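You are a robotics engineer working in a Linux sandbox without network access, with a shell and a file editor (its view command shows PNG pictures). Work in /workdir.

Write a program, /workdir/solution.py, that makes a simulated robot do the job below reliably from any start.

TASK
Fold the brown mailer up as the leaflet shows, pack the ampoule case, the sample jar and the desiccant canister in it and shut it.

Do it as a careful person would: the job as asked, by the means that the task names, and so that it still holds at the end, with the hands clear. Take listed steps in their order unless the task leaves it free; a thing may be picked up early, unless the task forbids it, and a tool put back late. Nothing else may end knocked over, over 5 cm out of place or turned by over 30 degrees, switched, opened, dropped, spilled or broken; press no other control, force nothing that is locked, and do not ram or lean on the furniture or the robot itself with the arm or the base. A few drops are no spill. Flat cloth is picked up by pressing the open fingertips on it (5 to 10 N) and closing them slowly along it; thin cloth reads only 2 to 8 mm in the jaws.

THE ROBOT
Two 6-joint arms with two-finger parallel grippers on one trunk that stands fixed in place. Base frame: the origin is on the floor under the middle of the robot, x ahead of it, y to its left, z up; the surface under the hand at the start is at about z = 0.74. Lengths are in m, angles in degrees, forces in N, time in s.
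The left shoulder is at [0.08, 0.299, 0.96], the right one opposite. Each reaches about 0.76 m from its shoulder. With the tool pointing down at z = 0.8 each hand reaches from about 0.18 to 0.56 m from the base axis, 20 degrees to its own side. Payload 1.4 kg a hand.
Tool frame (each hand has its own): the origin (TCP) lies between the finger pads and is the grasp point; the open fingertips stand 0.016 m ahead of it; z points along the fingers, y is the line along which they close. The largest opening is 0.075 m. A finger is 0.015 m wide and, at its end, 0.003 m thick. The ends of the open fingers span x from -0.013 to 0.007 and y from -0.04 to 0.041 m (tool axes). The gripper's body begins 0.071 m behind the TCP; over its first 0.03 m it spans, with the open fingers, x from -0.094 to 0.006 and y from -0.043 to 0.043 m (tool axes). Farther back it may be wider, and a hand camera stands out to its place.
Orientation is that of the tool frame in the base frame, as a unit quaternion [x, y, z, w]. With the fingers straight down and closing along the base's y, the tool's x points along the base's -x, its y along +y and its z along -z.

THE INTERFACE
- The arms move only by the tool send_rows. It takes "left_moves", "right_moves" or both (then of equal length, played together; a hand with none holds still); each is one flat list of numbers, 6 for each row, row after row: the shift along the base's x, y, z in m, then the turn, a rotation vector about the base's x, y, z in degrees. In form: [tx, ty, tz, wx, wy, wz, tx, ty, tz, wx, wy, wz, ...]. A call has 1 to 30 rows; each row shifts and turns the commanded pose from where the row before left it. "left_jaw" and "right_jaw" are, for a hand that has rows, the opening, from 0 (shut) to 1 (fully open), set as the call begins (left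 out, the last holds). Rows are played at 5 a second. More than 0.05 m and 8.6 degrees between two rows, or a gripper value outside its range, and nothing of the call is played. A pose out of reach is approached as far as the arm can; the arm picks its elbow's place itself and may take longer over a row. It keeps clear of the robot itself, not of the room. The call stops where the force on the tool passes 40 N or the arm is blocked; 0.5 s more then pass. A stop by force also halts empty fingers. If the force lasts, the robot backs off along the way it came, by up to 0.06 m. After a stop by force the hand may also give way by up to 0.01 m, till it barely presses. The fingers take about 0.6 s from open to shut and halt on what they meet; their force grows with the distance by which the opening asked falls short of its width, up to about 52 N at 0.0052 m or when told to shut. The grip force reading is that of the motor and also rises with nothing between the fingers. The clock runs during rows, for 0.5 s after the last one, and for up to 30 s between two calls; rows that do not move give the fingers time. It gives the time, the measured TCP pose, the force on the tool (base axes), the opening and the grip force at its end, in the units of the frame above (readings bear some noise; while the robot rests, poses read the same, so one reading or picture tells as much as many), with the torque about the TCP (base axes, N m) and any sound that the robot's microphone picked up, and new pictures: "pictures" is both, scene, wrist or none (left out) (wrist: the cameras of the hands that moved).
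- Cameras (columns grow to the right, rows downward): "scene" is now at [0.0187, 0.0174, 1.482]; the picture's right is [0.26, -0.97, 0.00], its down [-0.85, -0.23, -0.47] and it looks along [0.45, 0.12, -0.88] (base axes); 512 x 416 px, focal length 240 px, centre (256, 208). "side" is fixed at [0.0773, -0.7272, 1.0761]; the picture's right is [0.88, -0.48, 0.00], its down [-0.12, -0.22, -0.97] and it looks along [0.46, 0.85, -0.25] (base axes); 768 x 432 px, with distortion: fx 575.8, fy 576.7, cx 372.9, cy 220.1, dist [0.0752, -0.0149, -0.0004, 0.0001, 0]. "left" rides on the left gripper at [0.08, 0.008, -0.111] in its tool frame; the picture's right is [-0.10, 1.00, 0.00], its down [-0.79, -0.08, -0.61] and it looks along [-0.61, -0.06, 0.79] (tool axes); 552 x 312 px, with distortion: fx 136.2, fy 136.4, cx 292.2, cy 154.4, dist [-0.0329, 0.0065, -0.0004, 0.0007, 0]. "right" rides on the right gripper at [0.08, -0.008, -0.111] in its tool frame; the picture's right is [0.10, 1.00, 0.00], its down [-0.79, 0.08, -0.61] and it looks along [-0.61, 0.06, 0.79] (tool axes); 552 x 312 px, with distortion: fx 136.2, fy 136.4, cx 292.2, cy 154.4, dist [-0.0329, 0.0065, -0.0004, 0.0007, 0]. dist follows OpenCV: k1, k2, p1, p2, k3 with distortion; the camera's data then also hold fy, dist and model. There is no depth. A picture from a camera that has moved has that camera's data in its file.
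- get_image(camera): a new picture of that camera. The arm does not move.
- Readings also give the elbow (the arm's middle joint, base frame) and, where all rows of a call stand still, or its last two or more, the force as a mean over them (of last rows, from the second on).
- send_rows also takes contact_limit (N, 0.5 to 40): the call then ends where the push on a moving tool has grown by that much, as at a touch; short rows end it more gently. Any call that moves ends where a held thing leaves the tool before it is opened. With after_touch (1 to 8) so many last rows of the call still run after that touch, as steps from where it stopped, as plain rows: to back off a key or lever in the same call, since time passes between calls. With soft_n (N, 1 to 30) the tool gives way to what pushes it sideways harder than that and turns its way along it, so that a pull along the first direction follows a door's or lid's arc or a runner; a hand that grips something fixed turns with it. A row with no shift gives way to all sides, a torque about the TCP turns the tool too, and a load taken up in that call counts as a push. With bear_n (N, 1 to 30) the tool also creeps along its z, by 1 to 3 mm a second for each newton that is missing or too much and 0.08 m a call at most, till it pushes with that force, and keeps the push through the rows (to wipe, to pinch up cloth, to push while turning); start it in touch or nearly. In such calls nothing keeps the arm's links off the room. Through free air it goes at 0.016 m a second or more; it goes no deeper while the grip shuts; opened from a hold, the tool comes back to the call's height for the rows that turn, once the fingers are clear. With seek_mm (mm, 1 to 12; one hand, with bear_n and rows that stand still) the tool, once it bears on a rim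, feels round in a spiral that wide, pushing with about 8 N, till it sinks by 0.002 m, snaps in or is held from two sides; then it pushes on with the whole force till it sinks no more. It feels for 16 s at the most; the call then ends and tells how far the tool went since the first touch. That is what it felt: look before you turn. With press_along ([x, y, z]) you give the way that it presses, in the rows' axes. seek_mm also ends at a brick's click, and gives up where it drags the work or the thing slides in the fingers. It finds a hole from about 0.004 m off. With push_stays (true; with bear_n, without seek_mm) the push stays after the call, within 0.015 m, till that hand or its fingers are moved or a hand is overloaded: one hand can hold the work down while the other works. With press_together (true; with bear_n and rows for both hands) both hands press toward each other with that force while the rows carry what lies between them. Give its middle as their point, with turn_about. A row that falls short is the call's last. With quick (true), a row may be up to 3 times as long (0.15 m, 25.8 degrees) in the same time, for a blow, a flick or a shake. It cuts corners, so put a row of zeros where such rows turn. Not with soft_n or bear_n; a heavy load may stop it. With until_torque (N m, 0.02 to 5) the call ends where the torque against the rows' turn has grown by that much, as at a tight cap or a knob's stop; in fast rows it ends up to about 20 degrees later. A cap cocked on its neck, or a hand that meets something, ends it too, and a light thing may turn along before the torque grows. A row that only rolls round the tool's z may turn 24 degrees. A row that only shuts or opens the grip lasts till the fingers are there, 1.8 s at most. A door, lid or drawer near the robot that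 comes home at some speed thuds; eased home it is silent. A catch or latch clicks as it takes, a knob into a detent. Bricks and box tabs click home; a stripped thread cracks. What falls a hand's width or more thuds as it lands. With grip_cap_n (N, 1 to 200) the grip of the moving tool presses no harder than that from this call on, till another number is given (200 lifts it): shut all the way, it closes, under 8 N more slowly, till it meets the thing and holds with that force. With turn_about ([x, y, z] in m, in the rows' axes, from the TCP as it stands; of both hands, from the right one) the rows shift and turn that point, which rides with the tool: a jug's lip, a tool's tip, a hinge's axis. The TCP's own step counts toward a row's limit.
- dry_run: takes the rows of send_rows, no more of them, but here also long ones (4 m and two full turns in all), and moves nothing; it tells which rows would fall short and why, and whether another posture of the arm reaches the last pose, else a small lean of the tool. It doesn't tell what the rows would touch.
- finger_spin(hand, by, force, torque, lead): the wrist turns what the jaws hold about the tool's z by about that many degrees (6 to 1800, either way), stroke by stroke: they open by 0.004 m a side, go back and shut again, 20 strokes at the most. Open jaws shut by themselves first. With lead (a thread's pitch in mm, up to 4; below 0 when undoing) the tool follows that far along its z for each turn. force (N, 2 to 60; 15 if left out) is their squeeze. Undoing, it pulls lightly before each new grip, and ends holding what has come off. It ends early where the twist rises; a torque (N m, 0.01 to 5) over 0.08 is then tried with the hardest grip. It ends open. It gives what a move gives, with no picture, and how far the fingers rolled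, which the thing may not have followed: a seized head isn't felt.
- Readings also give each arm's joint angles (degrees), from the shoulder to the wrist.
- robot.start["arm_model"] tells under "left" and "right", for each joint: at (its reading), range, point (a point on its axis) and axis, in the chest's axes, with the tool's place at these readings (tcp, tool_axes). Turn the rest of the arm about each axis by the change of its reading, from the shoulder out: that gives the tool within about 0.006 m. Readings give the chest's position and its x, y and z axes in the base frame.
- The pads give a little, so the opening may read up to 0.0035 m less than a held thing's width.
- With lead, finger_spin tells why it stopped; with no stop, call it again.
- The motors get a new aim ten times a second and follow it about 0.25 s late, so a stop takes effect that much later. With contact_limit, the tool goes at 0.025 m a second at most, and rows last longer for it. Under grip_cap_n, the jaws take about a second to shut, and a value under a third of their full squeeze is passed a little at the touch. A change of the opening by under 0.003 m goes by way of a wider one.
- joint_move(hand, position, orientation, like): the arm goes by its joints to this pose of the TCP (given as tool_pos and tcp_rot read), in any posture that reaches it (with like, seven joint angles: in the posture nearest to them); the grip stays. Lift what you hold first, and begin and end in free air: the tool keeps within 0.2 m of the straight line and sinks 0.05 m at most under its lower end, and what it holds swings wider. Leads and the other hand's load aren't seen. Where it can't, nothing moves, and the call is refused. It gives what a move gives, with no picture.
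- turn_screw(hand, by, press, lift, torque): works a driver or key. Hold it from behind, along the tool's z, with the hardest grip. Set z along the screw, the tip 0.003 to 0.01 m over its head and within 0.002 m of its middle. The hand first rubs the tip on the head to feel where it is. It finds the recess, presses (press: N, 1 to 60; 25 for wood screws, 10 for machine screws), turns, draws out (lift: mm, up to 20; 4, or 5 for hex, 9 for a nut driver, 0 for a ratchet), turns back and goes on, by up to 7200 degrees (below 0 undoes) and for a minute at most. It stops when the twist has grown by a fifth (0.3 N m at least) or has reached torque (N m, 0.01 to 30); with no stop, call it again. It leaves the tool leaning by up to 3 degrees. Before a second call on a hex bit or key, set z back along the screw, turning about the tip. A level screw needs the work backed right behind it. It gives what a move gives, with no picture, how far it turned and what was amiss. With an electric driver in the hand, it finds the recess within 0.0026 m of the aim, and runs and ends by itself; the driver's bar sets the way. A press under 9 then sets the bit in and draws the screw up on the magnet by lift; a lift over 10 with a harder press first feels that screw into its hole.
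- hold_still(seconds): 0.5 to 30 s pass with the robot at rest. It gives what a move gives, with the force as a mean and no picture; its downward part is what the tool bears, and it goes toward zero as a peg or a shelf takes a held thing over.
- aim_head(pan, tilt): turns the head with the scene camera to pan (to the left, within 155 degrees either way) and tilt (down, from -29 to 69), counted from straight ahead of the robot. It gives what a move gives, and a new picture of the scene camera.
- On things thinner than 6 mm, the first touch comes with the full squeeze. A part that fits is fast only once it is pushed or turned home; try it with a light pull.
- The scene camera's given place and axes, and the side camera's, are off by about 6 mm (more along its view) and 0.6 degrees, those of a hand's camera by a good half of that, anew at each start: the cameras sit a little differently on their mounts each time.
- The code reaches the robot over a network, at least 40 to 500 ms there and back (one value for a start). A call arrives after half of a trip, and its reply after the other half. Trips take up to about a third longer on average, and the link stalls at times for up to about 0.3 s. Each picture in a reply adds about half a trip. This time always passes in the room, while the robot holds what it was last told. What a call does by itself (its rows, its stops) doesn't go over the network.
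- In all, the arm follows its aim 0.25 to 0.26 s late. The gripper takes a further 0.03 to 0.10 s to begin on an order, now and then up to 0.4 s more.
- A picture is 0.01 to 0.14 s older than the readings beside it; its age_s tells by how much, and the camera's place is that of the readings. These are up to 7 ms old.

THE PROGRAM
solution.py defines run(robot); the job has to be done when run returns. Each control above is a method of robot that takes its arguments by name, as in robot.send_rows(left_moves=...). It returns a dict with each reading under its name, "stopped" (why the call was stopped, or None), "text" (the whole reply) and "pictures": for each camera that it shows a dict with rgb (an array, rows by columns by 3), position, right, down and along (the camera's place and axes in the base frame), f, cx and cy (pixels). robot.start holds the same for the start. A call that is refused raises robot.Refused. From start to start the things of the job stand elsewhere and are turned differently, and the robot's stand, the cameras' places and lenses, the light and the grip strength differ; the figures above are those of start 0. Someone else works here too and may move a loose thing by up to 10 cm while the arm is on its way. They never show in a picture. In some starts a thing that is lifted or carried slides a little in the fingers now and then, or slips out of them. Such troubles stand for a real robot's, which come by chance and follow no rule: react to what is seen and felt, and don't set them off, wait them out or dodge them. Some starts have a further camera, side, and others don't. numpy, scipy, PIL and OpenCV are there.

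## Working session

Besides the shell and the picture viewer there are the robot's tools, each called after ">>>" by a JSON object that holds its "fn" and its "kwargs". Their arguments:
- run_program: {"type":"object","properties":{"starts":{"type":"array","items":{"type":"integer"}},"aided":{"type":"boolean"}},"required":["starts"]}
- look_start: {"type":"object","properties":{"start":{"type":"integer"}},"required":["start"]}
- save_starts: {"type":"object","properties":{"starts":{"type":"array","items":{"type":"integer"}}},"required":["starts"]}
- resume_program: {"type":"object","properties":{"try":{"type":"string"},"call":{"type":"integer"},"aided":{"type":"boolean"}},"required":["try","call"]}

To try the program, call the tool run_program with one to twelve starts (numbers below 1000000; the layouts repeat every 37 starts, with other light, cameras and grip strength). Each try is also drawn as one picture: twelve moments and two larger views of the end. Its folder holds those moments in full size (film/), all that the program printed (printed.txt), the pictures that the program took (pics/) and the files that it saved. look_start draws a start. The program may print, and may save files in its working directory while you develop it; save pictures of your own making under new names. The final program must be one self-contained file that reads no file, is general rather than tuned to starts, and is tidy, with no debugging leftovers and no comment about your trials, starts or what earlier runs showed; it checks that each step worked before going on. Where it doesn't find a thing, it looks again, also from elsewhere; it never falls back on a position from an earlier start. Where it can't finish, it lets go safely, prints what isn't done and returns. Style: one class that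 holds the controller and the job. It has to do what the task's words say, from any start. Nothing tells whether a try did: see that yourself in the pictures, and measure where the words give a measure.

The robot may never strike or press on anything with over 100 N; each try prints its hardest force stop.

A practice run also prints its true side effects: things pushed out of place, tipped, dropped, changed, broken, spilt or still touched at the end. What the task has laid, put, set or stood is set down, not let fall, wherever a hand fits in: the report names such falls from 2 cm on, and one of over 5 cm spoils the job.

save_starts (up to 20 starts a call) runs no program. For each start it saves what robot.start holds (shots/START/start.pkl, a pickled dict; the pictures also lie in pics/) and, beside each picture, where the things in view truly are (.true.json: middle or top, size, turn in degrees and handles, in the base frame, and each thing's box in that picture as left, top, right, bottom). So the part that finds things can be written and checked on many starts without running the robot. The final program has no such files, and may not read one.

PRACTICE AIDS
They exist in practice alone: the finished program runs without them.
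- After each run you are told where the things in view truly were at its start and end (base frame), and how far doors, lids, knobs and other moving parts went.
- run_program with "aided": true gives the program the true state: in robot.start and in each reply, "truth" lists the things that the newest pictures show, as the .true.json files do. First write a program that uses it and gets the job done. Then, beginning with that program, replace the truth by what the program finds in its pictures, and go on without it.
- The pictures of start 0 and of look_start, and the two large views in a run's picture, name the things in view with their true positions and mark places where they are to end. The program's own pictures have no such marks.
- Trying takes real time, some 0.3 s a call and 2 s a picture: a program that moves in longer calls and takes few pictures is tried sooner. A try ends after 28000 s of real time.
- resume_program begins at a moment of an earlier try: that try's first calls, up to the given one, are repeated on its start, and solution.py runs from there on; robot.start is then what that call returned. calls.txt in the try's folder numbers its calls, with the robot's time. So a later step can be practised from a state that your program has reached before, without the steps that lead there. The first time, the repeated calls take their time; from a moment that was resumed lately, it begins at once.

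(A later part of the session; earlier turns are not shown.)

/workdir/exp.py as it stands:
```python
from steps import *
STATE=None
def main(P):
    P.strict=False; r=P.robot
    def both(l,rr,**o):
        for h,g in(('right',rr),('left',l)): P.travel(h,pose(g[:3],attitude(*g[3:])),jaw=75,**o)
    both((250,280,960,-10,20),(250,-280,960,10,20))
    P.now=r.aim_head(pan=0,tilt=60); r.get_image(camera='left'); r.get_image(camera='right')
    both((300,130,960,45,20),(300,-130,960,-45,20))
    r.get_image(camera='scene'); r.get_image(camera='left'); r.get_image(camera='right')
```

```bash
cd /workdir; wc -l steps.py dev.py mock.py kin.py geo.py tr.py col.py exp.py; cat solution.py; cat dev.py
```

```text
  445 steps.py
  100 dev.py
   49 mock.py
   48 kin.py
   16 geo.py
    7 tr.py
   23 col.py
   10 exp.py
  698 total
import sys; sys.path.insert(0,'/workdir')
import traceback
import dev,exp
def run(robot):
    P=getattr(exp,'Exp',dev.Dev)(robot,exp.STATE)
    try: exp.main(P)
    except Exception: P.say(traceback.format_exc()[-500:] if sys.exc_info()[0].__name__!='Setback' else 'SETBACK %s'%str(sys.exc_info()[1])[:80]); P.snap()
    P.done()
import os,pickle,numpy as np,cv2,traceback,copy
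from core import *
import core
np.set_printoptions(precision=1,suppress=True,linewidth=220)
TN={'front wall':'front','back wall':'back','lid':'lid','tuck flap':'tuck'}
for h in HANDS: TN.update({h+' front ear':h+' front ear',h+' back ear':h+' back ear',h+' lid wing':h+' wing',h+' outer wall':h+' outer',h+' wall top':h+' rim',h+' inner wall':h+' inner'})
I=lambda v:','.join('%d'%round(a) for a in v)
def short(n): w=n.split(); return n if len(w)==1 else w[0][0].upper()+(''.join(a[0] for a in w[1:]) if len(w)>2 else w[1][:3])
def truth_of(r):
    A={};B=None
    for t in r.get('truth',[]):
        if t['name']=='brown mailer': B=np.array([t['centre'][0]*1e3,t['centre'][1]*1e3,t['yaw'],t['tilt']])
        elif 'now' in t and t['name'][13:] in TN: A[TN[t['name'][13:]]]=t['now']
    for t in r.get('truth',[]):
        w=t['name'].split()[-2:]
        if w[-1]=='ear' and w[0] not in A and B is not None:
            a=np.array(t['axis'])*np.sign(t['axis'][2]); A[w[0]]=atand(a[2],(a@rot((0,0,B[2])))[1]*(1 if w[0]=='back' else -1))
    return B,A
def overlay(P,pic,k=2,edges=True):
    im=cv2.resize(np.ascontiguousarray(pic['rgb'][...,::-1]),None,fx=k,fy=k,interpolation=cv2.INTER_CUBIC)
    if edges:
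        for p in P.card_edges(pic,P.x)[0]: cv2.circle(im,tuple(np.round((p+0.5)*k-0.5).astype(int).tolist()),1,(255,0,255),-1)
    return im
class Tap:
    """logs every call"""
    def __init__(s,r,n=0): s.r=r; s.start=r.start; s.log=[]; s.n=n; s.Refused=getattr(r,'Refused',Exception); s.truth=r.start
    def __getattr__(s,name):
        def f(**k):
            r=getattr(s.r,name)(**k); s.log.append((name,k,r)); s.n+=name!='dry_run'
            if r.get('truth'): s.truth=r
            return r
        return f
class Dev(Packer):
    strict=True; keys=(); peek=False
    def __init__(s,robot,state=None):
        if state: s.robot=Tap(robot); s.now=robot.start; s.touch={h:np.zeros(3) for h in HANDS}
        else: super().__init__(Tap(robot))
        s.mock=getattr(robot,'mock',None) is True; s.f=open('out.txt','w'); s.shots=[]; s.data=[]; s.true={}
        if state:
            d=pickle.load(open(state,'rb')); s.robot.n=d.pop('n'); last=d.pop('last'); s.__dict__.update(d)
            for h in HANDS:
                new=s.read(h); s.now=last; old=s.read(h); s.now=robot.start
                if norm((new-old)[:3,3])>2:
                    dq=inverse(h,new)[0]-inverse(h,old)[0]; s.sent[h]=forward(h,inverse(h,s.sent[h])[0]+dq)[0]; s.angles[h]=s.angles[h]+dq; s.aim[h]=(s.tip(h),s.aim[h][1]); s.say('RESYNC',h,I((new-old)[:3,3]))
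    def resync(s,h,say=False):
        if s.mock: return
        old=s.sent[h]; s.sent[h]=forward(h,inverse(h,s.read(h))[0]+s.slack[h])[0]; (say or norm((s.sent[h]-old)[:3,3])>6) and s.say('resync',h,I((s.sent[h]-old)[:3,3]))
    def save(s,name):
        if s.mock: return
        d={k:v for k,v in s.__dict__.items() if k not in('robot','now','f','shots','data','mock')}
        name=os.path.basename(os.getcwd())[:3]+name; pickle.dump(dict(d,n=s.robot.n,last={k:v for k,v in s.now.items() if k!='pictures'}),open('/workdir/st/%s.pkl'%name,'wb')); s.say('SAVED',name,'call',s.robot.n)
    def say(s,*a): print(*a,file=s.f,flush=True)
    def tr(s):
        B,A=truth_of(s.robot.truth); s.true.update(A)
        A={short(k):'%.0f'%(round(v)+0) for k,v in sorted(A.items())}; A['M']='' if B is None else '%d,%d,%d/%d'%tuple(B); last=s.__dict__.setdefault('shown',{})
        out=' '.join(k+'='+v for k,v in A.items() if last.get(k,'0')!=v); last.update(A); return out+''.join(' ?'+short(k) for k in s.keys if short(k) not in A)
    def cheat(s,box=False,angles=True):
        if s.mock: return
        B,A=truth_of(s.robot.truth); s.true.update(A)
        if box and B is not None: s.assume(BOX,B[:3],[1,1,.5])
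        if angles:
            for k,v in s.true.items(): s.assume(k,v,0.5 if k in A else 5)
    def move(s,paths,step=35,jaws=None,rest=0,*a,tag=None,**o):
        if a: s.say('  RESUMED')
        elif tag and s.peek: o.setdefault('pictures',s.peek)
        why=super().move(paths,step,jaws,rest,*a,**o)
        if tag or why:
            for h in paths:
                B=inv(s.box()); t=(B@s.tip(h))[:3,3]; snd=[l for l in s.now['text'].split('\n') if any(w in l for w in('heard','short','reach','meet'))]
                s.say(s.robot.n,tag,h[0].upper(),I(t),'e',I(t-(B@paths[h][-1][0])[:3,3]),'F',I(s.effort(h)),*(['g%.1f'%s.gap(h)] if s.gap(h)>.3 else []),s.tr(),(why or '')[:150],*[l[:170] for l in snd])
        if why and s.strict and not a: raise Setback(why)
        return why
    def note(s,*a):
        hs=[h for h in a if isinstance(h,str) and h in HANDS]
        s.say(s.robot.n,*[('%.1f'%v if isinstance(v,(float,np.floating)) else v) for v in a],*(['F',s.effort(hs[0]),'o',s.where(OTHER[hs[0]])] if hs else []),s.tr(),*s.sounds())
    def sounds(s): return [l for l in s.now['text'].split('\n') if any(w in l for w in('heard','short','reach','meet'))]
    def both(s,l,r,step=35,jaws=None,**o): return s.move({'left':[s.at(*p) for p in l],'right':[s.at(*p) for p in r]},step,jaws,**o)
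    def see(s,*cams,show=False,fingers=False,cheat=True):
        if s.mock: return
        for c in cams:
            p=s.shoot(c)
            if cheat: s.cheat()
            s.data.append(dict(pic={k:v for k,v in p.items() if k not in('brown','light')},x=s.x.copy(),cov=s.cov.copy(),mount=s.mount,true=dict(s.true),B=truth_of(s.robot.truth)[0],n=s.robot.n))
            if fingers and c in HANDS: s.fit_fingers(p)
            r,_=s.fit_card(p); s.say('  see',c,len(r),(abs(np.nan_to_num(r,nan=9))<1).sum(),I(s.x[BOX]))
            if show: s.add(overlay(s,p,2)[:560,150:959] if c in HANDS else overlay(s,p))
    def add(s,im):
        im=cv2.resize(im,(520,360),interpolation=cv2.INTER_AREA if im.shape[0]>360 else cv2.INTER_CUBIC); cv2.putText(im,str(s.robot.n),(4,18),0,0.6,(0,0,255),2); s.shots.append(im)
    def snap(s,cam='side',at=(0,0,30),half=(130,90)):
        if s.mock: return
        c=s.robot.get_image(camera=cam)['pictures'][cam]; im=np.ascontiguousarray(c['rgb'][...,::-1])
        if cam in HANDS: return s.add(im[:250,110:470])
        u,v=project(c,apply(inv(s.stated(c))@s.box(),at)); s.add(cv2.getRectSubPix(im,(2*half[0],2*half[1]),(float(u),float(v))))
    def done(s):
        pickle.dump(s.robot.log,open('log.pkl','wb')); pickle.dump(s.data,open('data.pkl','wb'))
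        S=s.shots or [np.zeros((10,10,3),np.uint8)]; S=S+[S[0]*0]*(-len(S)%3); im=np.vstack([np.hstack(S[i:i+3]) for i in range(0,len(S),3)])
        cv2.imwrite('/workdir/v/last.png',im); cv2.imwrite('shots.png',im)
        s.f.close(); open('/workdir/v/last.txt','w').write(open('out.txt').read())
def low(p,R,g,F=(0,0,0)):
    y=R[:,1]*np.sign(R[2,1]); return (np.array(p)+y*g/2,R,F)
```

```bash
cd /workdir; sed -n 288,330p core.py
```

```text
        """How far a load holds each joint back from its command."""
        return inverse(hand, self.sent[hand])[0] - self.slack[hand] - inverse(hand, self.read(hand))[0]

    def levers(self, hand, angles):
        tool, points, axes = forward(hand, angles)
        return np.cross(axes, apply(tool @ TIP, self.touch[hand]) - points)

    def effort(self, hand):
        """The force with which the fingertips push, in the mailer's frame."""
        levers = self.levers(hand, inverse(hand, self.read(hand))[0]) / (STIFFNESS * FRICTION)[:, None]
        return np.linalg.lstsq(levers, self.strain(hand) / FRICTION, rcond=None)[0] @ self.box()[:3, :3]

    def where(self, hand, frame=np.eye(4)):
        """The fingertips in a frame that is given in the mailer's."""
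        return (inv(self.box() @ frame) @ self.tip(hand))[:3, 3]

    def motor_angles(self, hand, tip):
        offsets, base, tool, _ = self.arm_errors(hand, self.x)
        angles, reach = inverse(hand, inv(base) @ tip @ inv(tool @ TIP))
        return angles - offsets, reach

    def box(self, x=None):
        px, py, yaw = (self.x if x is None else x)[BOX]
        return pose((px, py, TABLE), rot((0, 0, yaw)))

    def crease(self, name):
        return self.x[CREASES.start + NAMES.index(name) - 1]

    def assume(self, part, mean, spread):
        """Forget what was known of a part of the estimate and start it anew."""
        if isinstance(part, str):
            part = slice(CREASES.start + NAMES.index(part) - 1, CREASES.start + NAMES.index(part))
        self.x[part] = mean
        self.cov[part, :] = self.cov[:, part] = 0
        self.cov[part, part] = np.diag(np.broadcast_to(np.square(spread), self.x[part].shape))

    def loosen(self, shift, turn):
        """The mailer may have moved by about so much."""
        self.cov[BOX, BOX] += np.diag([shift, shift, turn]) ** 2

    # ------------------------------------------------------------ seeing

    def shoot(self, camera):
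```

```bash
cd /workdir; sed -n 1,230p steps.py
```

```text
from dev import *
def lift(P,h,hinge,r,R,top,push,grip):
    hinge=hinge@pose((3,-1.5,0)); out=lambda d,z,f=0,dn=0:(apply(hinge,(r+d,z,0)),R,hinge[:3,:3]@(-f,-dn,0))
    for k in range(4):
        P.go(h,[out(7,14),out(6,4),out(6,0,0,1.5),out(2,0,0,1.5),out(-1,0,2,2),out(-1,0,grip,2)],jaw=0,step=10,tag='push',braced=OTHER[h])
        P.go(h,[out(-1,1,grip,0)]+[around(hinge,a*top,r-1,R,0,push*min(1,a*3),grip) for a in (.12,.3,.55,.8,1)],braced=OTHER[h],tag='lift')
        a,rr=P.polar(h,hinge); P.say('   ',a,rr-r); ok=abs(rr-r)<12
        P.go(h,[around(hinge,a,rr,R,0,0,grip/2),around(hinge,a*.7,r-1,R,0,0,grip/2),around(hinge,a*.4,r-1,R,0,0,3),around(hinge,a*.3,r+2,R),out(12,25)] if ok else [around(hinge,a,r+13,R),out(12,30)],tag='off',braced=OTHER[h])
        if ok or P.mock: return
def press(P,h,p,R,f=18,z=3):
    z+=3*abs(R[2,1])+7*abs(R[2,0]); P.go(h,[((*p,40),R),((*p,12),R),((*p,z),R),((*p,z),R,(0,0,-f))],step=25,jaw=0)
def release(P,h,to=[],d=30):
    t=inv(P.box())@P.aim[h][0]; P.go(h,[(t[:3,3],t[:3,:3]),(t[:3,3]+(0,0,d) if t[2,2]<-.8 else t[:3,3]-d*t[:3,2],t[:3,:3])]+to)
def hop(P,h,p,R,z=None,jaw=None,**o):
    """up to z, over by the joints, down"""
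    t=P.aim[h][0]; g=P.at(p,R)[0]
    if z is None: return P.travel(h,g,jaw,**o)
    up=lambda m:pose((m[0,3],m[1,3],max(m[2,3],TABLE+z)),m[:3,:3])
    if t[2,3]<TABLE+z-1: P.move({h:[(up(t),np.zeros(3))]},45)
    P.travel(h,up(g),jaw,**(o if p[2]>=z else {}))
    if p[2]<z: P.go(h,[(p,R)],45,**o)
def park(P,h,z=170,**o):
    g=inv(P.box())@pose((290,SIDE[h]*310,TABLE+z),attitude(-SIDE[h]*50)); hop(P,h,g[:3,3],g[:3,:3],z,**o)
def carry(P,goal,h):
    end=P.box(np.r_[np.zeros(60),goal])
    for _ in range(4):
        box=P.box(); 
        if norm((end-box)[:3,3])<12 and abs(wrap(goal[2]-P.x[62]))<4: return
        best=[]; th=P.crease('front')
        for h in [h]:
            for u in (-35,35,-62,62):
                for hd in (0,180):
                    for pitch in (0,25):
                        g=pose(apply(P.frame('front'),(u,-90,1.5)),rot((90-th,0,0))@attitude(hd,pitch))
                        ok=[P.reaches(h,blend(box,end,t)@g) and P.reaches(h,blend(box,end,t)@g@pose((0,0,-50)),20) for t in np.linspace(0,1,11)]+[False]
                        best.append((ok.index(False)-1,-len(best),h,g))
        n,_,h,g=max(best); P.say('carry',n,h,g[:3,3])
        above=g@pose((0,0,-45)); hop(P,h,above[:3,3],above[:3,:3],82,jaw=30)
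        P.go(h,[(g[:3,3],g[:3,:3])],15); P.go(h,[(g[:3,3],g[:3,:3])],jaw=0,rest=2,tag='grasp')
        if not P.mock and P.gap(h)<.3: raise Setback('empty')
        rel=inv(P.tip(h))@box
        P.move({h:[(blend(box,end,t/10)@g,np.zeros(3)) for t in range(1,n+1)]},20,tag='carry')
        b=P.tip(h)@rel; P.x[BOX]=b[0,3],b[1,3],atand(b[1,0],b[0,0]); P.loosen(3,2); P.say('  box',P.x[BOX])
        P.move({h:[P.aim[h]]},jaws={h:30},rest=2); release(P,h,d=45)
def ear(P,h,which,goal=160):
    s=-SIDE[h]; t=1 if which=='back' else -1; name=h+' '+which+' ear'; spot=(123*s,79*t); R=attitude(90+35*s,25,30*s) if which=='front' else attitude(90,25,52*s)
    far=112 if t>0 else -110
    P.go(h,[((175*s,0,60),R)]*(t>0)+[((165*s,far,45),R)],jaw=0); P.go(h,[((140*s,far,24),R),((116*s,far,18),R)],20,tag='beside')
    P.go(h,[((118*s,85*t,20),R,(0,-t,0)),P.behind(name,0,spot,R,1.5)],20,tag='round')
    a=P.bend(h,name,0,goal,spot,R,stride=40)
    P.now=P.robot.hold_still(seconds=6)
    P.go(h,[P.behind(name,b,spot,R,max(0,(b-90)/35)) for b in(130,105,80,65)],15,tag='back'); p=P.behind(name,65,spot,R)[0]
    P.go(h,[(p+(40*s,0,20),R)],25)
    P.assume(name,0.58*a,6)
def ears(P,h):
    s=-SIDE[h]; o=OTHER[h]; R=attitude(90,22,-s*15)
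    hop(P,h,(175*s,-90,80),attitude(90+35*s,25,30*s),80,jaw=0)
    hop(P,o,(-42*s,0,70),R,100,jaw=0); press(P,o,(-42*s,0),R,17)
    ear(P,h,'front'); ear(P,h,'back')
def roll_pose(P,h,phi,rho=38,v=0,pitch=12,outer=90,slack=0):
    s=-SIDE[h]; ch={h+' outer':outer,h+' rim':phi/2,h+' inner':phi/2}
    Fi,Fo=P.frame(h+' inner',**ch),P.frame(h+' outer',**ch)
    pi,po=apply(Fi,(s*(158+rho),v,0)),apply(Fo,(s*(151.3-rho),v,0))
    lean=min(atand(pi[2]-po[2],s*(po[0]-pi[0])),55); R=attitude(90,pitch,s*lean); y=np.array([-s*cosd(lean),0,sind(lean)])
    gap=min(norm(pi-po)+slack,75)
    return (pi-y*gap/2,R,3.2*(Fi[:3,2]+(Fo[:3,2] if gap<75 else 0))),gap
def grip_pose(P,o,angle=None):
    s=-SIDE[o]; th=P.crease('front') if angle is None else angle
    return pose(apply(P.frame('front',front=th),(50*s,-88,1.5)),attitude(90+90*s,22,-(90-th)*s))
def clamp(P,o,f=12):
    g=grip_pose(P,o); a=g@pose((0,0,-45)); hop(P,o,a[:3,3],a[:3,:3],100,jaw=34)
    P.go(o,[(g[:3,3],g[:3,:3])],15); P.go(o,[(g[:3,3],g[:3,:3])],jaw=0,rest=1)
    g=grip_pose(P,o,91); P.go(o,[(g[:3,3],g[:3,:3]),(g[:3,3],g[:3,:3],(0,0,-f))],10,tag='clamp'); P.assume('front',90,2)
def unclamp(P,o):
    g=grip_pose(P,o); P.go(o,[(g[:3,3],g[:3,:3])]); P.go(o,[(g[:3,3],g[:3,:3])],jaw=30,rest=1); P.go(o,[(g[:3,3]+(0,0,50),g[:3,:3])])
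def side(P,h,f=12):
    s=-SIDE[h]; o=OTHER[h]; L=attitude(90,0,58*s)
    hop(P,h,(235*s,-20,50),L,90,jaw=0)
    clamp(P,o); g=grip_pose(P,o,91); up=pose((0,0,30))@about(np.array([0,-54,0]),(18,0,0))@g
    P.go(o,[(g[:3,3],g[:3,:3]),(up[:3,3],up[:3,:3])],15,tag='raise'); P.snap(half=(160,110))
    H=hinge_at((93.3*s,0,1.5),(s,0,0))
    P.go(h,[((228*s,-20,11),L),((202*s,-20,10),L)],step=15,tag='under')
    P.go(o,[(g[:3,3],g[:3,:3]),(g[:3,3],g[:3,:3],(0,0,-f))],15,tag='set')
    P.go(h,[around(H,a,r,L,4,1.2) for a,r in((12,107),(25,103),(45,97),(65,93))],step=25,tag='up',braced=o)
    P.go(h,[around(H,a,r,L,4,1.4) for a,r in((80,92),(95,92))],step=25,tag='up',braced=o); P.snap(h)
    P.go(h,[around(H,70,92,L,4,.5),around(H,40,96,L,4),around(H,30,140,L)],tag='off')
    square(P,h); P.save('s1')
    roll(P,h)
def roll(P,h):
    o=OTHER[h]; w,g=roll_pose(P,h,0,outer=35)
    P.go(h,[(w[0]+(-20*SIDE[h],0,10),w[1])],jaw=75,rest=1)
    P.go(h,[w[:2]]+[roll_pose(P,h,0,outer=a)[0] for a in(60,75,90)],step=15,tag='roll0',braced=o)
    P.go(h,[roll_pose(P,h,a)[0] for a in(20,40,60)],step=15,tag='roll60',braced=o); P.snap(h)
    for phi in(80,100,120,135,150,165,180):
        w,g=roll_pose(P,h,phi); P.go(h,[w],jaw=g,step=10,tag='roll%d'%phi,braced=o)
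        if phi in(100,150): P.snap(h)
    P.go(h,[w],jaw=0,rest=3,tag='squeeze'); P.snap(h); return w
def walls(P):
    h='right' if abs(wrap(P.x[62]))>90 else 'left'; o=OTHER[h]; g=-SIDE[h]; U=30*g
    A=lambda lean,pitch=0:attitude(90+90*g,pitch,g*lean); Rr=A(55); Rl=A(-52)
    release(P,h,[((U,280,50),A(0))])
    P.go(o,[((U,-72,70),A(-25))]); press(P,o,(U,-72),A(-25),20)
    HF=hinge_at((U,-54,1.5),(0,-1,0)); HB=hinge_at((U,54,1.5),(0,1,0)); H0=hinge_at((U,-54,1.5),(0,1,0))
    lift(P,h,hinge_at((U,112.2,1.5),(0,1,0)),155.8,A(0),50,1.2,9)
    under=[((U,284,14),Rr),((U,272,5),Rr),((U,250,6),Rr)]
    P.go(h,under,step=15)
    P.go(h,[around(H0,a,r,Rr,4,.7) for a,r in((6,301),(15,294),(25,284),(35,277),(45,273),(55,270),(66,268),(75,268))],step=35,tag='up')
    P.go(h,[around(H0,a,r,Rr,4,0) for a,r in((55,272),(40,280),(26,292),(16,305),(10,340))],step=45)
    release(P,o,[((U,-130,40),Rl)]); P.note('front set')
    P.go(h,[((U,270,80),A(45)),((U,50,70),A(45))]); press(P,h,(U,16),A(45))
    P.go(o,[((U,-122,14),Rl),((U,-112,6),Rl),around(HF,18,46,Rl,4)],step=15,tag='under')
    a=P.bend(o,'front',15,130,(U,-103),Rl); crush(P,o,'front',(U,-105),Rl,15)
    P.go(o,[P.behind('front',b,(U,-100),Rl,max(0,(b-85)/14)) for b in(130,110,90,75)]+[((U,-85,80),Rl)],braced=h,tag='back')
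    release(P,h,[((U,200,70),Rr),((U,290,60),Rr)]); P.assume('front',86,4)
    R=A(-3); P.go(o,[((U,-60,90),A(-20)),((U,-22,75),R)]); press(P,o,(U,-22),R,15)
    P.go(h,under,step=15)
    P.go(h,[around(HB,a,r,Rr,4,1) for a,r in((8,195),(20,195),(35,197),(50,200),(65,200),(80,200),(92,198))],step=40,tag='up')
    P.go(h,[around(HB,a,r,Rr,4,0) for a,r in((75,198),(55,198),(35,198))]+[((U,228,60),Rr),((U,200,25),Rr),((U,150,14),Rr),((U,110,14),Rr),((U,98,18),Rr)],step=35,tag='in')
    a=P.bend(h,'back',25,130,(U,106),Rr); crush(P,h,'back',(U,108),Rr,30,26)
    P.go(h,[P.behind('back',b,(U,100),Rr,max(0,(b-85)/10)) for b in(130,110,90,70)]+[((U,110,25),Rr),((U,250,30),Rr),((U,290,60),Rr)],braced=o,tag='back')
    release(P,o,d=80); P.assume('back',91,5); P.assume('lid',-46,8); P.assume('front',94,3); [P.assume(a+b,-44,5) for a in HANDS for b in(' front ear',' back ear')]; P.cheat()
def square(P,h):
    s=-SIDE[h]; R=attitude(90,0,55*s); spot=(80*s,92)
    P.go(h,[((225*s,60,60),R),((190*s,95,30),R),P.behind('back',50,spot,R)]+[P.behind('back',a,spot,R,f) for a,f in((70,0),(85,2),(95,4),(85,1),(70,0))]+[((100*s,85,30),R),((190*s,95,30),R),((235*s,60,60),R)],25,tag='back in')
def look(P,show=False):
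    for h in HANDS: hop(P,h,(-170*SIDE[h],0,130),attitude(90-60*SIDE[h],10,0),110,pictures='both' if h=='right' else 'none')
    P.loosen(3,2); P.see('right','left','scene',show=show); P.cheat(box=norm(truth_of(P.robot.truth)[0][:3]-P.x[BOX])>4) if not P.mock else 0
def W(m,f=(0,0,0)): return (m[:3,3],m[:3,:3],f)
def tilt(P,h,top=80):
    s=-SIDE[h]; th=P.crease('front')
    G=lambda a:pose(apply(P.frame('front',front=a),(15*s,-86,1.5)),rot((90-a,0,0))@attitude(90+90*s,-22))
    g=G(th); a=pose((0,-8,45))@g; hop(P,h,a[:3,3],a[:3,:3],100,jaw=34)
    P.go(h,[W(g)],15); P.go(h,[W(g)],jaw=0,rest=1,tag='grasp')
    g=G(85); T=lambda a:about(np.array([93.3*s,0,1.5]),(0,s*a,0))@g
    P.go(h,[W(g)]+[W(T(a)) for a in np.linspace(0,top,6)[1:4]],20,tag='tilt')
    P.go(h,[W(T(a)) for a in np.linspace(0,top,6)[4:]],20,tag='tilt'); P.snap(half=(200,140),at=(0,0,100))
    P.now=P.robot.hold_still(seconds=4)
    P.go(h,[W(T(a)) for a in np.linspace(top,0,6)[1:]],20,tag='down')
    P.go(h,[W(g)],jaw=30,rest=1); P.go(h,[W(pose((0,0,60))@g)],tag='off')
def roll_pose(P,h,phi,rho=40,v=0,pitch=15,outer=90):
    s=-SIDE[h]; ch={h+' outer':outer,h+' rim':min(phi*.85,90),h+' inner':phi-min(phi*.85,90)}
    Fi=P.frame(h+' inner',**ch); pi=apply(Fi,(s*(158+rho),v,0))
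    lean=min(35,(180-phi)/2); R=attitude(90,pitch,s*lean); y=np.array([-s*cosd(lean),0,sind(lean)])
    gap=min((94.8-s*pi[0])/cosd(lean),75) if phi>70 else 75
    return (pi-y*gap/2,R,3*(Fi[:3,2]+((-s,0,0) if gap<75 else np.zeros(3)))),gap
def roll(P,h,o=None):
    s=-SIDE[h]; a0=P.crease(h+' outer'); H=hinge_at((93.3*s,0,1.5),(s,0,0)); L=attitude(90,15,28*s)
    p=around(H,a0-14,118,L,4); hop(P,h,p[0]+(15*s,0,30),L,110,jaw=0)
    P.go(h,[(p[0]+(15*s,0,0),L),p]+[around(H,a,r,L,4,1.3) for a,r in((a0,110),(65,104),(80,104),(90,104))],step=25,tag='up',braced=o)
    w,g=roll_pose(P,h,0); y=w[1][:,1]*np.sign(w[1][2,1])
    for gap in(20,45,75): P.go(h,[(w[0]+y*(75-gap-3)/2,w[1],w[2]/2)],jaw=gap,step=15,braced=o)
    P.go(h,[roll_pose(P,h,a)[0] for a in(20,40,60)],step=15,tag='roll60',braced=o); P.snap(h)
    for phi in(80,100,120,135,150,165,180):
        w,g=roll_pose(P,h,phi); P.go(h,[w],jaw=g,step=10,tag='roll%d'%phi,braced=o)
        if phi in(100,150): P.snap(h)
    P.go(h,[w],jaw=0,rest=3,tag='squeeze'); P.snap(h); return w
def square(P,h):
    s=-SIDE[h]; name=h+' back ear'; th=P.crease('back')
    G=lambda a:pose(apply(P.frame(name,**{'back':a,name:91}),(120*s,86,1.5)),rot((a-90,0,0))@attitude(90,28))
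    g=G(th); a=g@pose((0,0,-45)); hop(P,h,a[:3,3],a[:3,:3],100,jaw=36)
    P.go(h,[W(g)],15); P.go(h,[W(g)],jaw=0,rest=1,tag='ear')
    P.go(h,[W(G(a),(0,-1,-f)) for a,f in((85,2),(94,5))],15,tag='square',rest=3,braced=OTHER[h]); g=G(90)
    P.go(h,[W(g)],15); P.go(h,[W(g)],jaw=24,rest=1); P.go(h,[W(g@pose((0,0,-50)))],tag='off'); P.assume('back',85,2)
def seat(P,h,f=22):
    s=-SIDE[h]; o=OTHER[h]; R=attitude(90-90*s,35); p=np.array([88.5*s,33,0]); G=attitude(90,38)
    P.go(h,[((90*s,-3,18),attitude(90,15))],jaw=15,rest=1); P.go(h,[((90*s,-14,18),G)],10); P.go(h,[((90*s,-14,18),G)],jaw=0,rest=2,grip_cap_n=8,tag='regrip')
    unclamp(P,o); hop(P,o,(20*s,25,95),R,95,jaw=0)
    P.go(o,[(p+(-8*s,0,80),R),(p+(0,0,70),R)],15,tag='over'); P.snap(o)
    for k in(5,10,16,f): P.go(o,[(p+(0,0,65),R,(0,0,-k))],15,tag='seat',rest=2)
    P.snap(h); P.go(h,[((90*s,-14,18),G)],jaw=0,rest=3,grip_cap_n=200,tag='hard')
    P.go(o,[(p+(0,0,65),R),(p+(-30*s,0,90),R)],tag='up')
    P.go(h,[((90*s,-14,18),G)],jaw=34,rest=3,tag='let'); P.snap(h)
def crush(P,h,name,spot,R,t,f=22):
    P.go(h,[P.behind(name,a,spot,R,k) for a,k in((140,10),(147,f))],step=15,braced=OTHER[h],tag='crush')
    for _ in range(t//15): P.now=P.robot.hold_still(seconds=15); P.note('held',*P.felt(h,name,147))
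def pin(P,o,f=17):
    s=-SIDE[o]; A=lambda lean:attitude(90+90*s,9,-s*lean); P.cheat()
    top=lambda w,a,r=21:apply(P.frame(o+' '+w+' ear',**{w:a}),((90+r)*s,109*(1 if w=='back' else -1),1.5))
    tb,tf=P.crease('back'),P.crease('front'); b1=top('back',88); gap=min(75,b1[1]-top('front',tf)[1]-3)
    def way(p,lean,gap,F=(0,0,0)):
        R=A(lean); y=R[:,1]*np.sign(R[1,1]); return (p-y*(gap+3)/2,R,F)
    b0=top('back',tb); w=way(b0+(0,0,25),-7,gap); hop(P,o,*w[:2],100,jaw=gap)
    P.touch[o]=np.array([0,np.sign(A(0)[1,1])*(gap+3)/2,0])
    P.go(o,[way(b0+(0,0,8),-7,gap),way(b0,-7,gap),way(b0,-7,gap,(0,0,-8))],10,tag='land')
    P.go(o,[way(top('back',a),-7,gap,(0,-1,-8)) for a in np.linspace(tb,88,4)[1:]],10,tag='back')
    P.touch[o]=np.zeros(3)
    lean=atand(top('front',tf)[2]-b1[2],gap)
    P.go(o,[way(b1,-lean,gap,(0,0,-f))],10,tag='both')
    end=b1[1]-top('front',90)[1]-3
    for t in(.5,1): P.go(o,[way(b1,-lean*(1-t),gap+t*(end-gap),(0,0,-f))],jaw=gap+t*(end-gap),rest=1,tag='close')
def roll2(P,h,o=None,rho=12):
    s=-SIDE[h]; a0=P.crease(h+' outer'); H=hinge_at((93.3*s,0,1.5),(s,0,0)); L=attitude(90,15,28*s)
    p=around(H,a0-14,118,L,4); hop(P,h,p[0]+(15*s,0,30),L,110,jaw=0)
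    P.go(h,[(p[0]+(15*s,0,0),L),p]+[around(H,a,r,L,4,1.3) for a,r in((a0,110),(65,108),(80,108),(90,108))],step=25,tag='up',braced=o)
    def on(rim,inner,rho,lean,f):
        F=P.frame(h+' inner',**{h+' outer':90,h+' rim':rim,h+' inner':inner}); return apply(F,(s*(158+rho),0,-1.5*cosd(rim+inner+lean))),attitude(90,15,s*lean),f*F[:3,2]
    P.go(h,[on(a,12,44,l,2.4) for a,l in((10,35),(30,35),(50,30))],step=15,tag='50',braced=o)
    P.go(h,[on(58,10,30,15,3),on(62,8,rho,14,5)],step=10,tag='slide',braced=o); P.snap(h)
    for a,f in((75,7),(88,8),(100,9),(105,13)): P.go(h,[on(a,10,rho,14,f)],step=10,tag='rim%d'%a,braced=o)
    P.snap(h); P.now=P.robot.hold_still(seconds=5)
    P.go(h,[on(80,6,rho,14,3),on(55,3,rho,14,0),((92*s,0,88),attitude(90,15,20*s))],step=10,tag='off'); P.save('r1')
    w,g=roll_pose(P,h,55); P.go(h,[(w[0]+(0,0,25),w[1])],jaw=75,rest=1); P.go(h,[w],step=15,tag='roll55')
    for phi in(80,100,120,135,150,165,180):
        w,g=roll_pose(P,h,phi); P.go(h,[w],jaw=min(75,g+3),step=10,tag='roll%d'%phi,braced=o)
        if phi in(120,): P.snap(h)
    P.go(h,[w],jaw=0,rest=3,tag='squeeze'); P.snap(h); return w
def both_ears(P,o,f=15,cap=3):
    s=-SIDE[o]; R=attitude(90,35); p=lambda z:(88.5*s,10,z)
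    hop(P,o,(88.5*s,-8,80),R,100,jaw=40)
    P.go(o,[((88.5*s,2,40),R),(p(14),R)],20,tag='deep'); P.go(o,[(p(13),R)],jaw=12,rest=1)
    P.go(o,[(p(7),R),(p(7),R,(0,0,-4))],5,tag='floor'); P.go(o,[(p(7),R,(0,0,-4))],jaw=0,rest=6,grip_cap_n=cap,tag='light')
    P.go(o,[(p(7),R,(0,0,-f))],10,tag='press')
def push_front(P,h,f=5):
    s=-SIDE[h]; R=attitude(90+30*s,30,20*s); spot=(60*s,-100); a=P.crease('front')
    hop(P,h,(110*s,-110,80),R,100,jaw=0)
    P.go(h,[P.behind('front',a-25,spot,R),P.behind('front',a,spot,R,1),P.behind('front',91,spot,R,f)],15,rest=2,tag='front',braced=OTHER[h])
    P.go(h,[P.behind('front',85,spot,R),P.behind('front',60,spot,R),((110*s,-110,80),R)],20,tag='off')
def push_back(P,h,f=5):
    s=-SIDE[h]; name=h+' back ear'; th=P.crease('back')
    G=lambda a:pose(apply(P.frame(name,**{'back':a,name:91}),(120*s,86,1.5)),rot((a-90,0,0))@attitude(90,20,12*s))
    g=G(th); a=g@pose((0,0,-45)); hop(P,h,a[:3,3],a[:3,:3],100,jaw=36)
    P.go(h,[W(g)],15); P.go(h,[W(g)],jaw=0,rest=1,tag='ear')
    P.go(h,[W(G(a),(0,-k*.8,-k*.6)) for a,k in((85,f/2),(91,f))],15,tag='square',rest=3,braced=OTHER[h]); g=G(90)
    P.go(h,[W(g)],15); P.go(h,[W(g)],jaw=24,rest=1); P.go(h,[W(g@pose((0,0,-50)))],tag='off')
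def ear(P,h,which,goal=158):
    s=-SIDE[h]; t=1 if which=='back' else -1; name=h+' '+which+' ear'; spot=(123*s,79*t); a=P.crease(name)
    if t<0:
        R=attitude(90+20*s,25,6*s); p=P.behind(name,a-25,spot,R)[0]
        hop(P,h,p+(0,-10,60),R,80,jaw=0); P.go(h,[(p,R)],20,tag='beside')
        a=P.bend(h,name,a,20,spot,R,stride=33); R=attitude(90+35*s,25,30*s)
```

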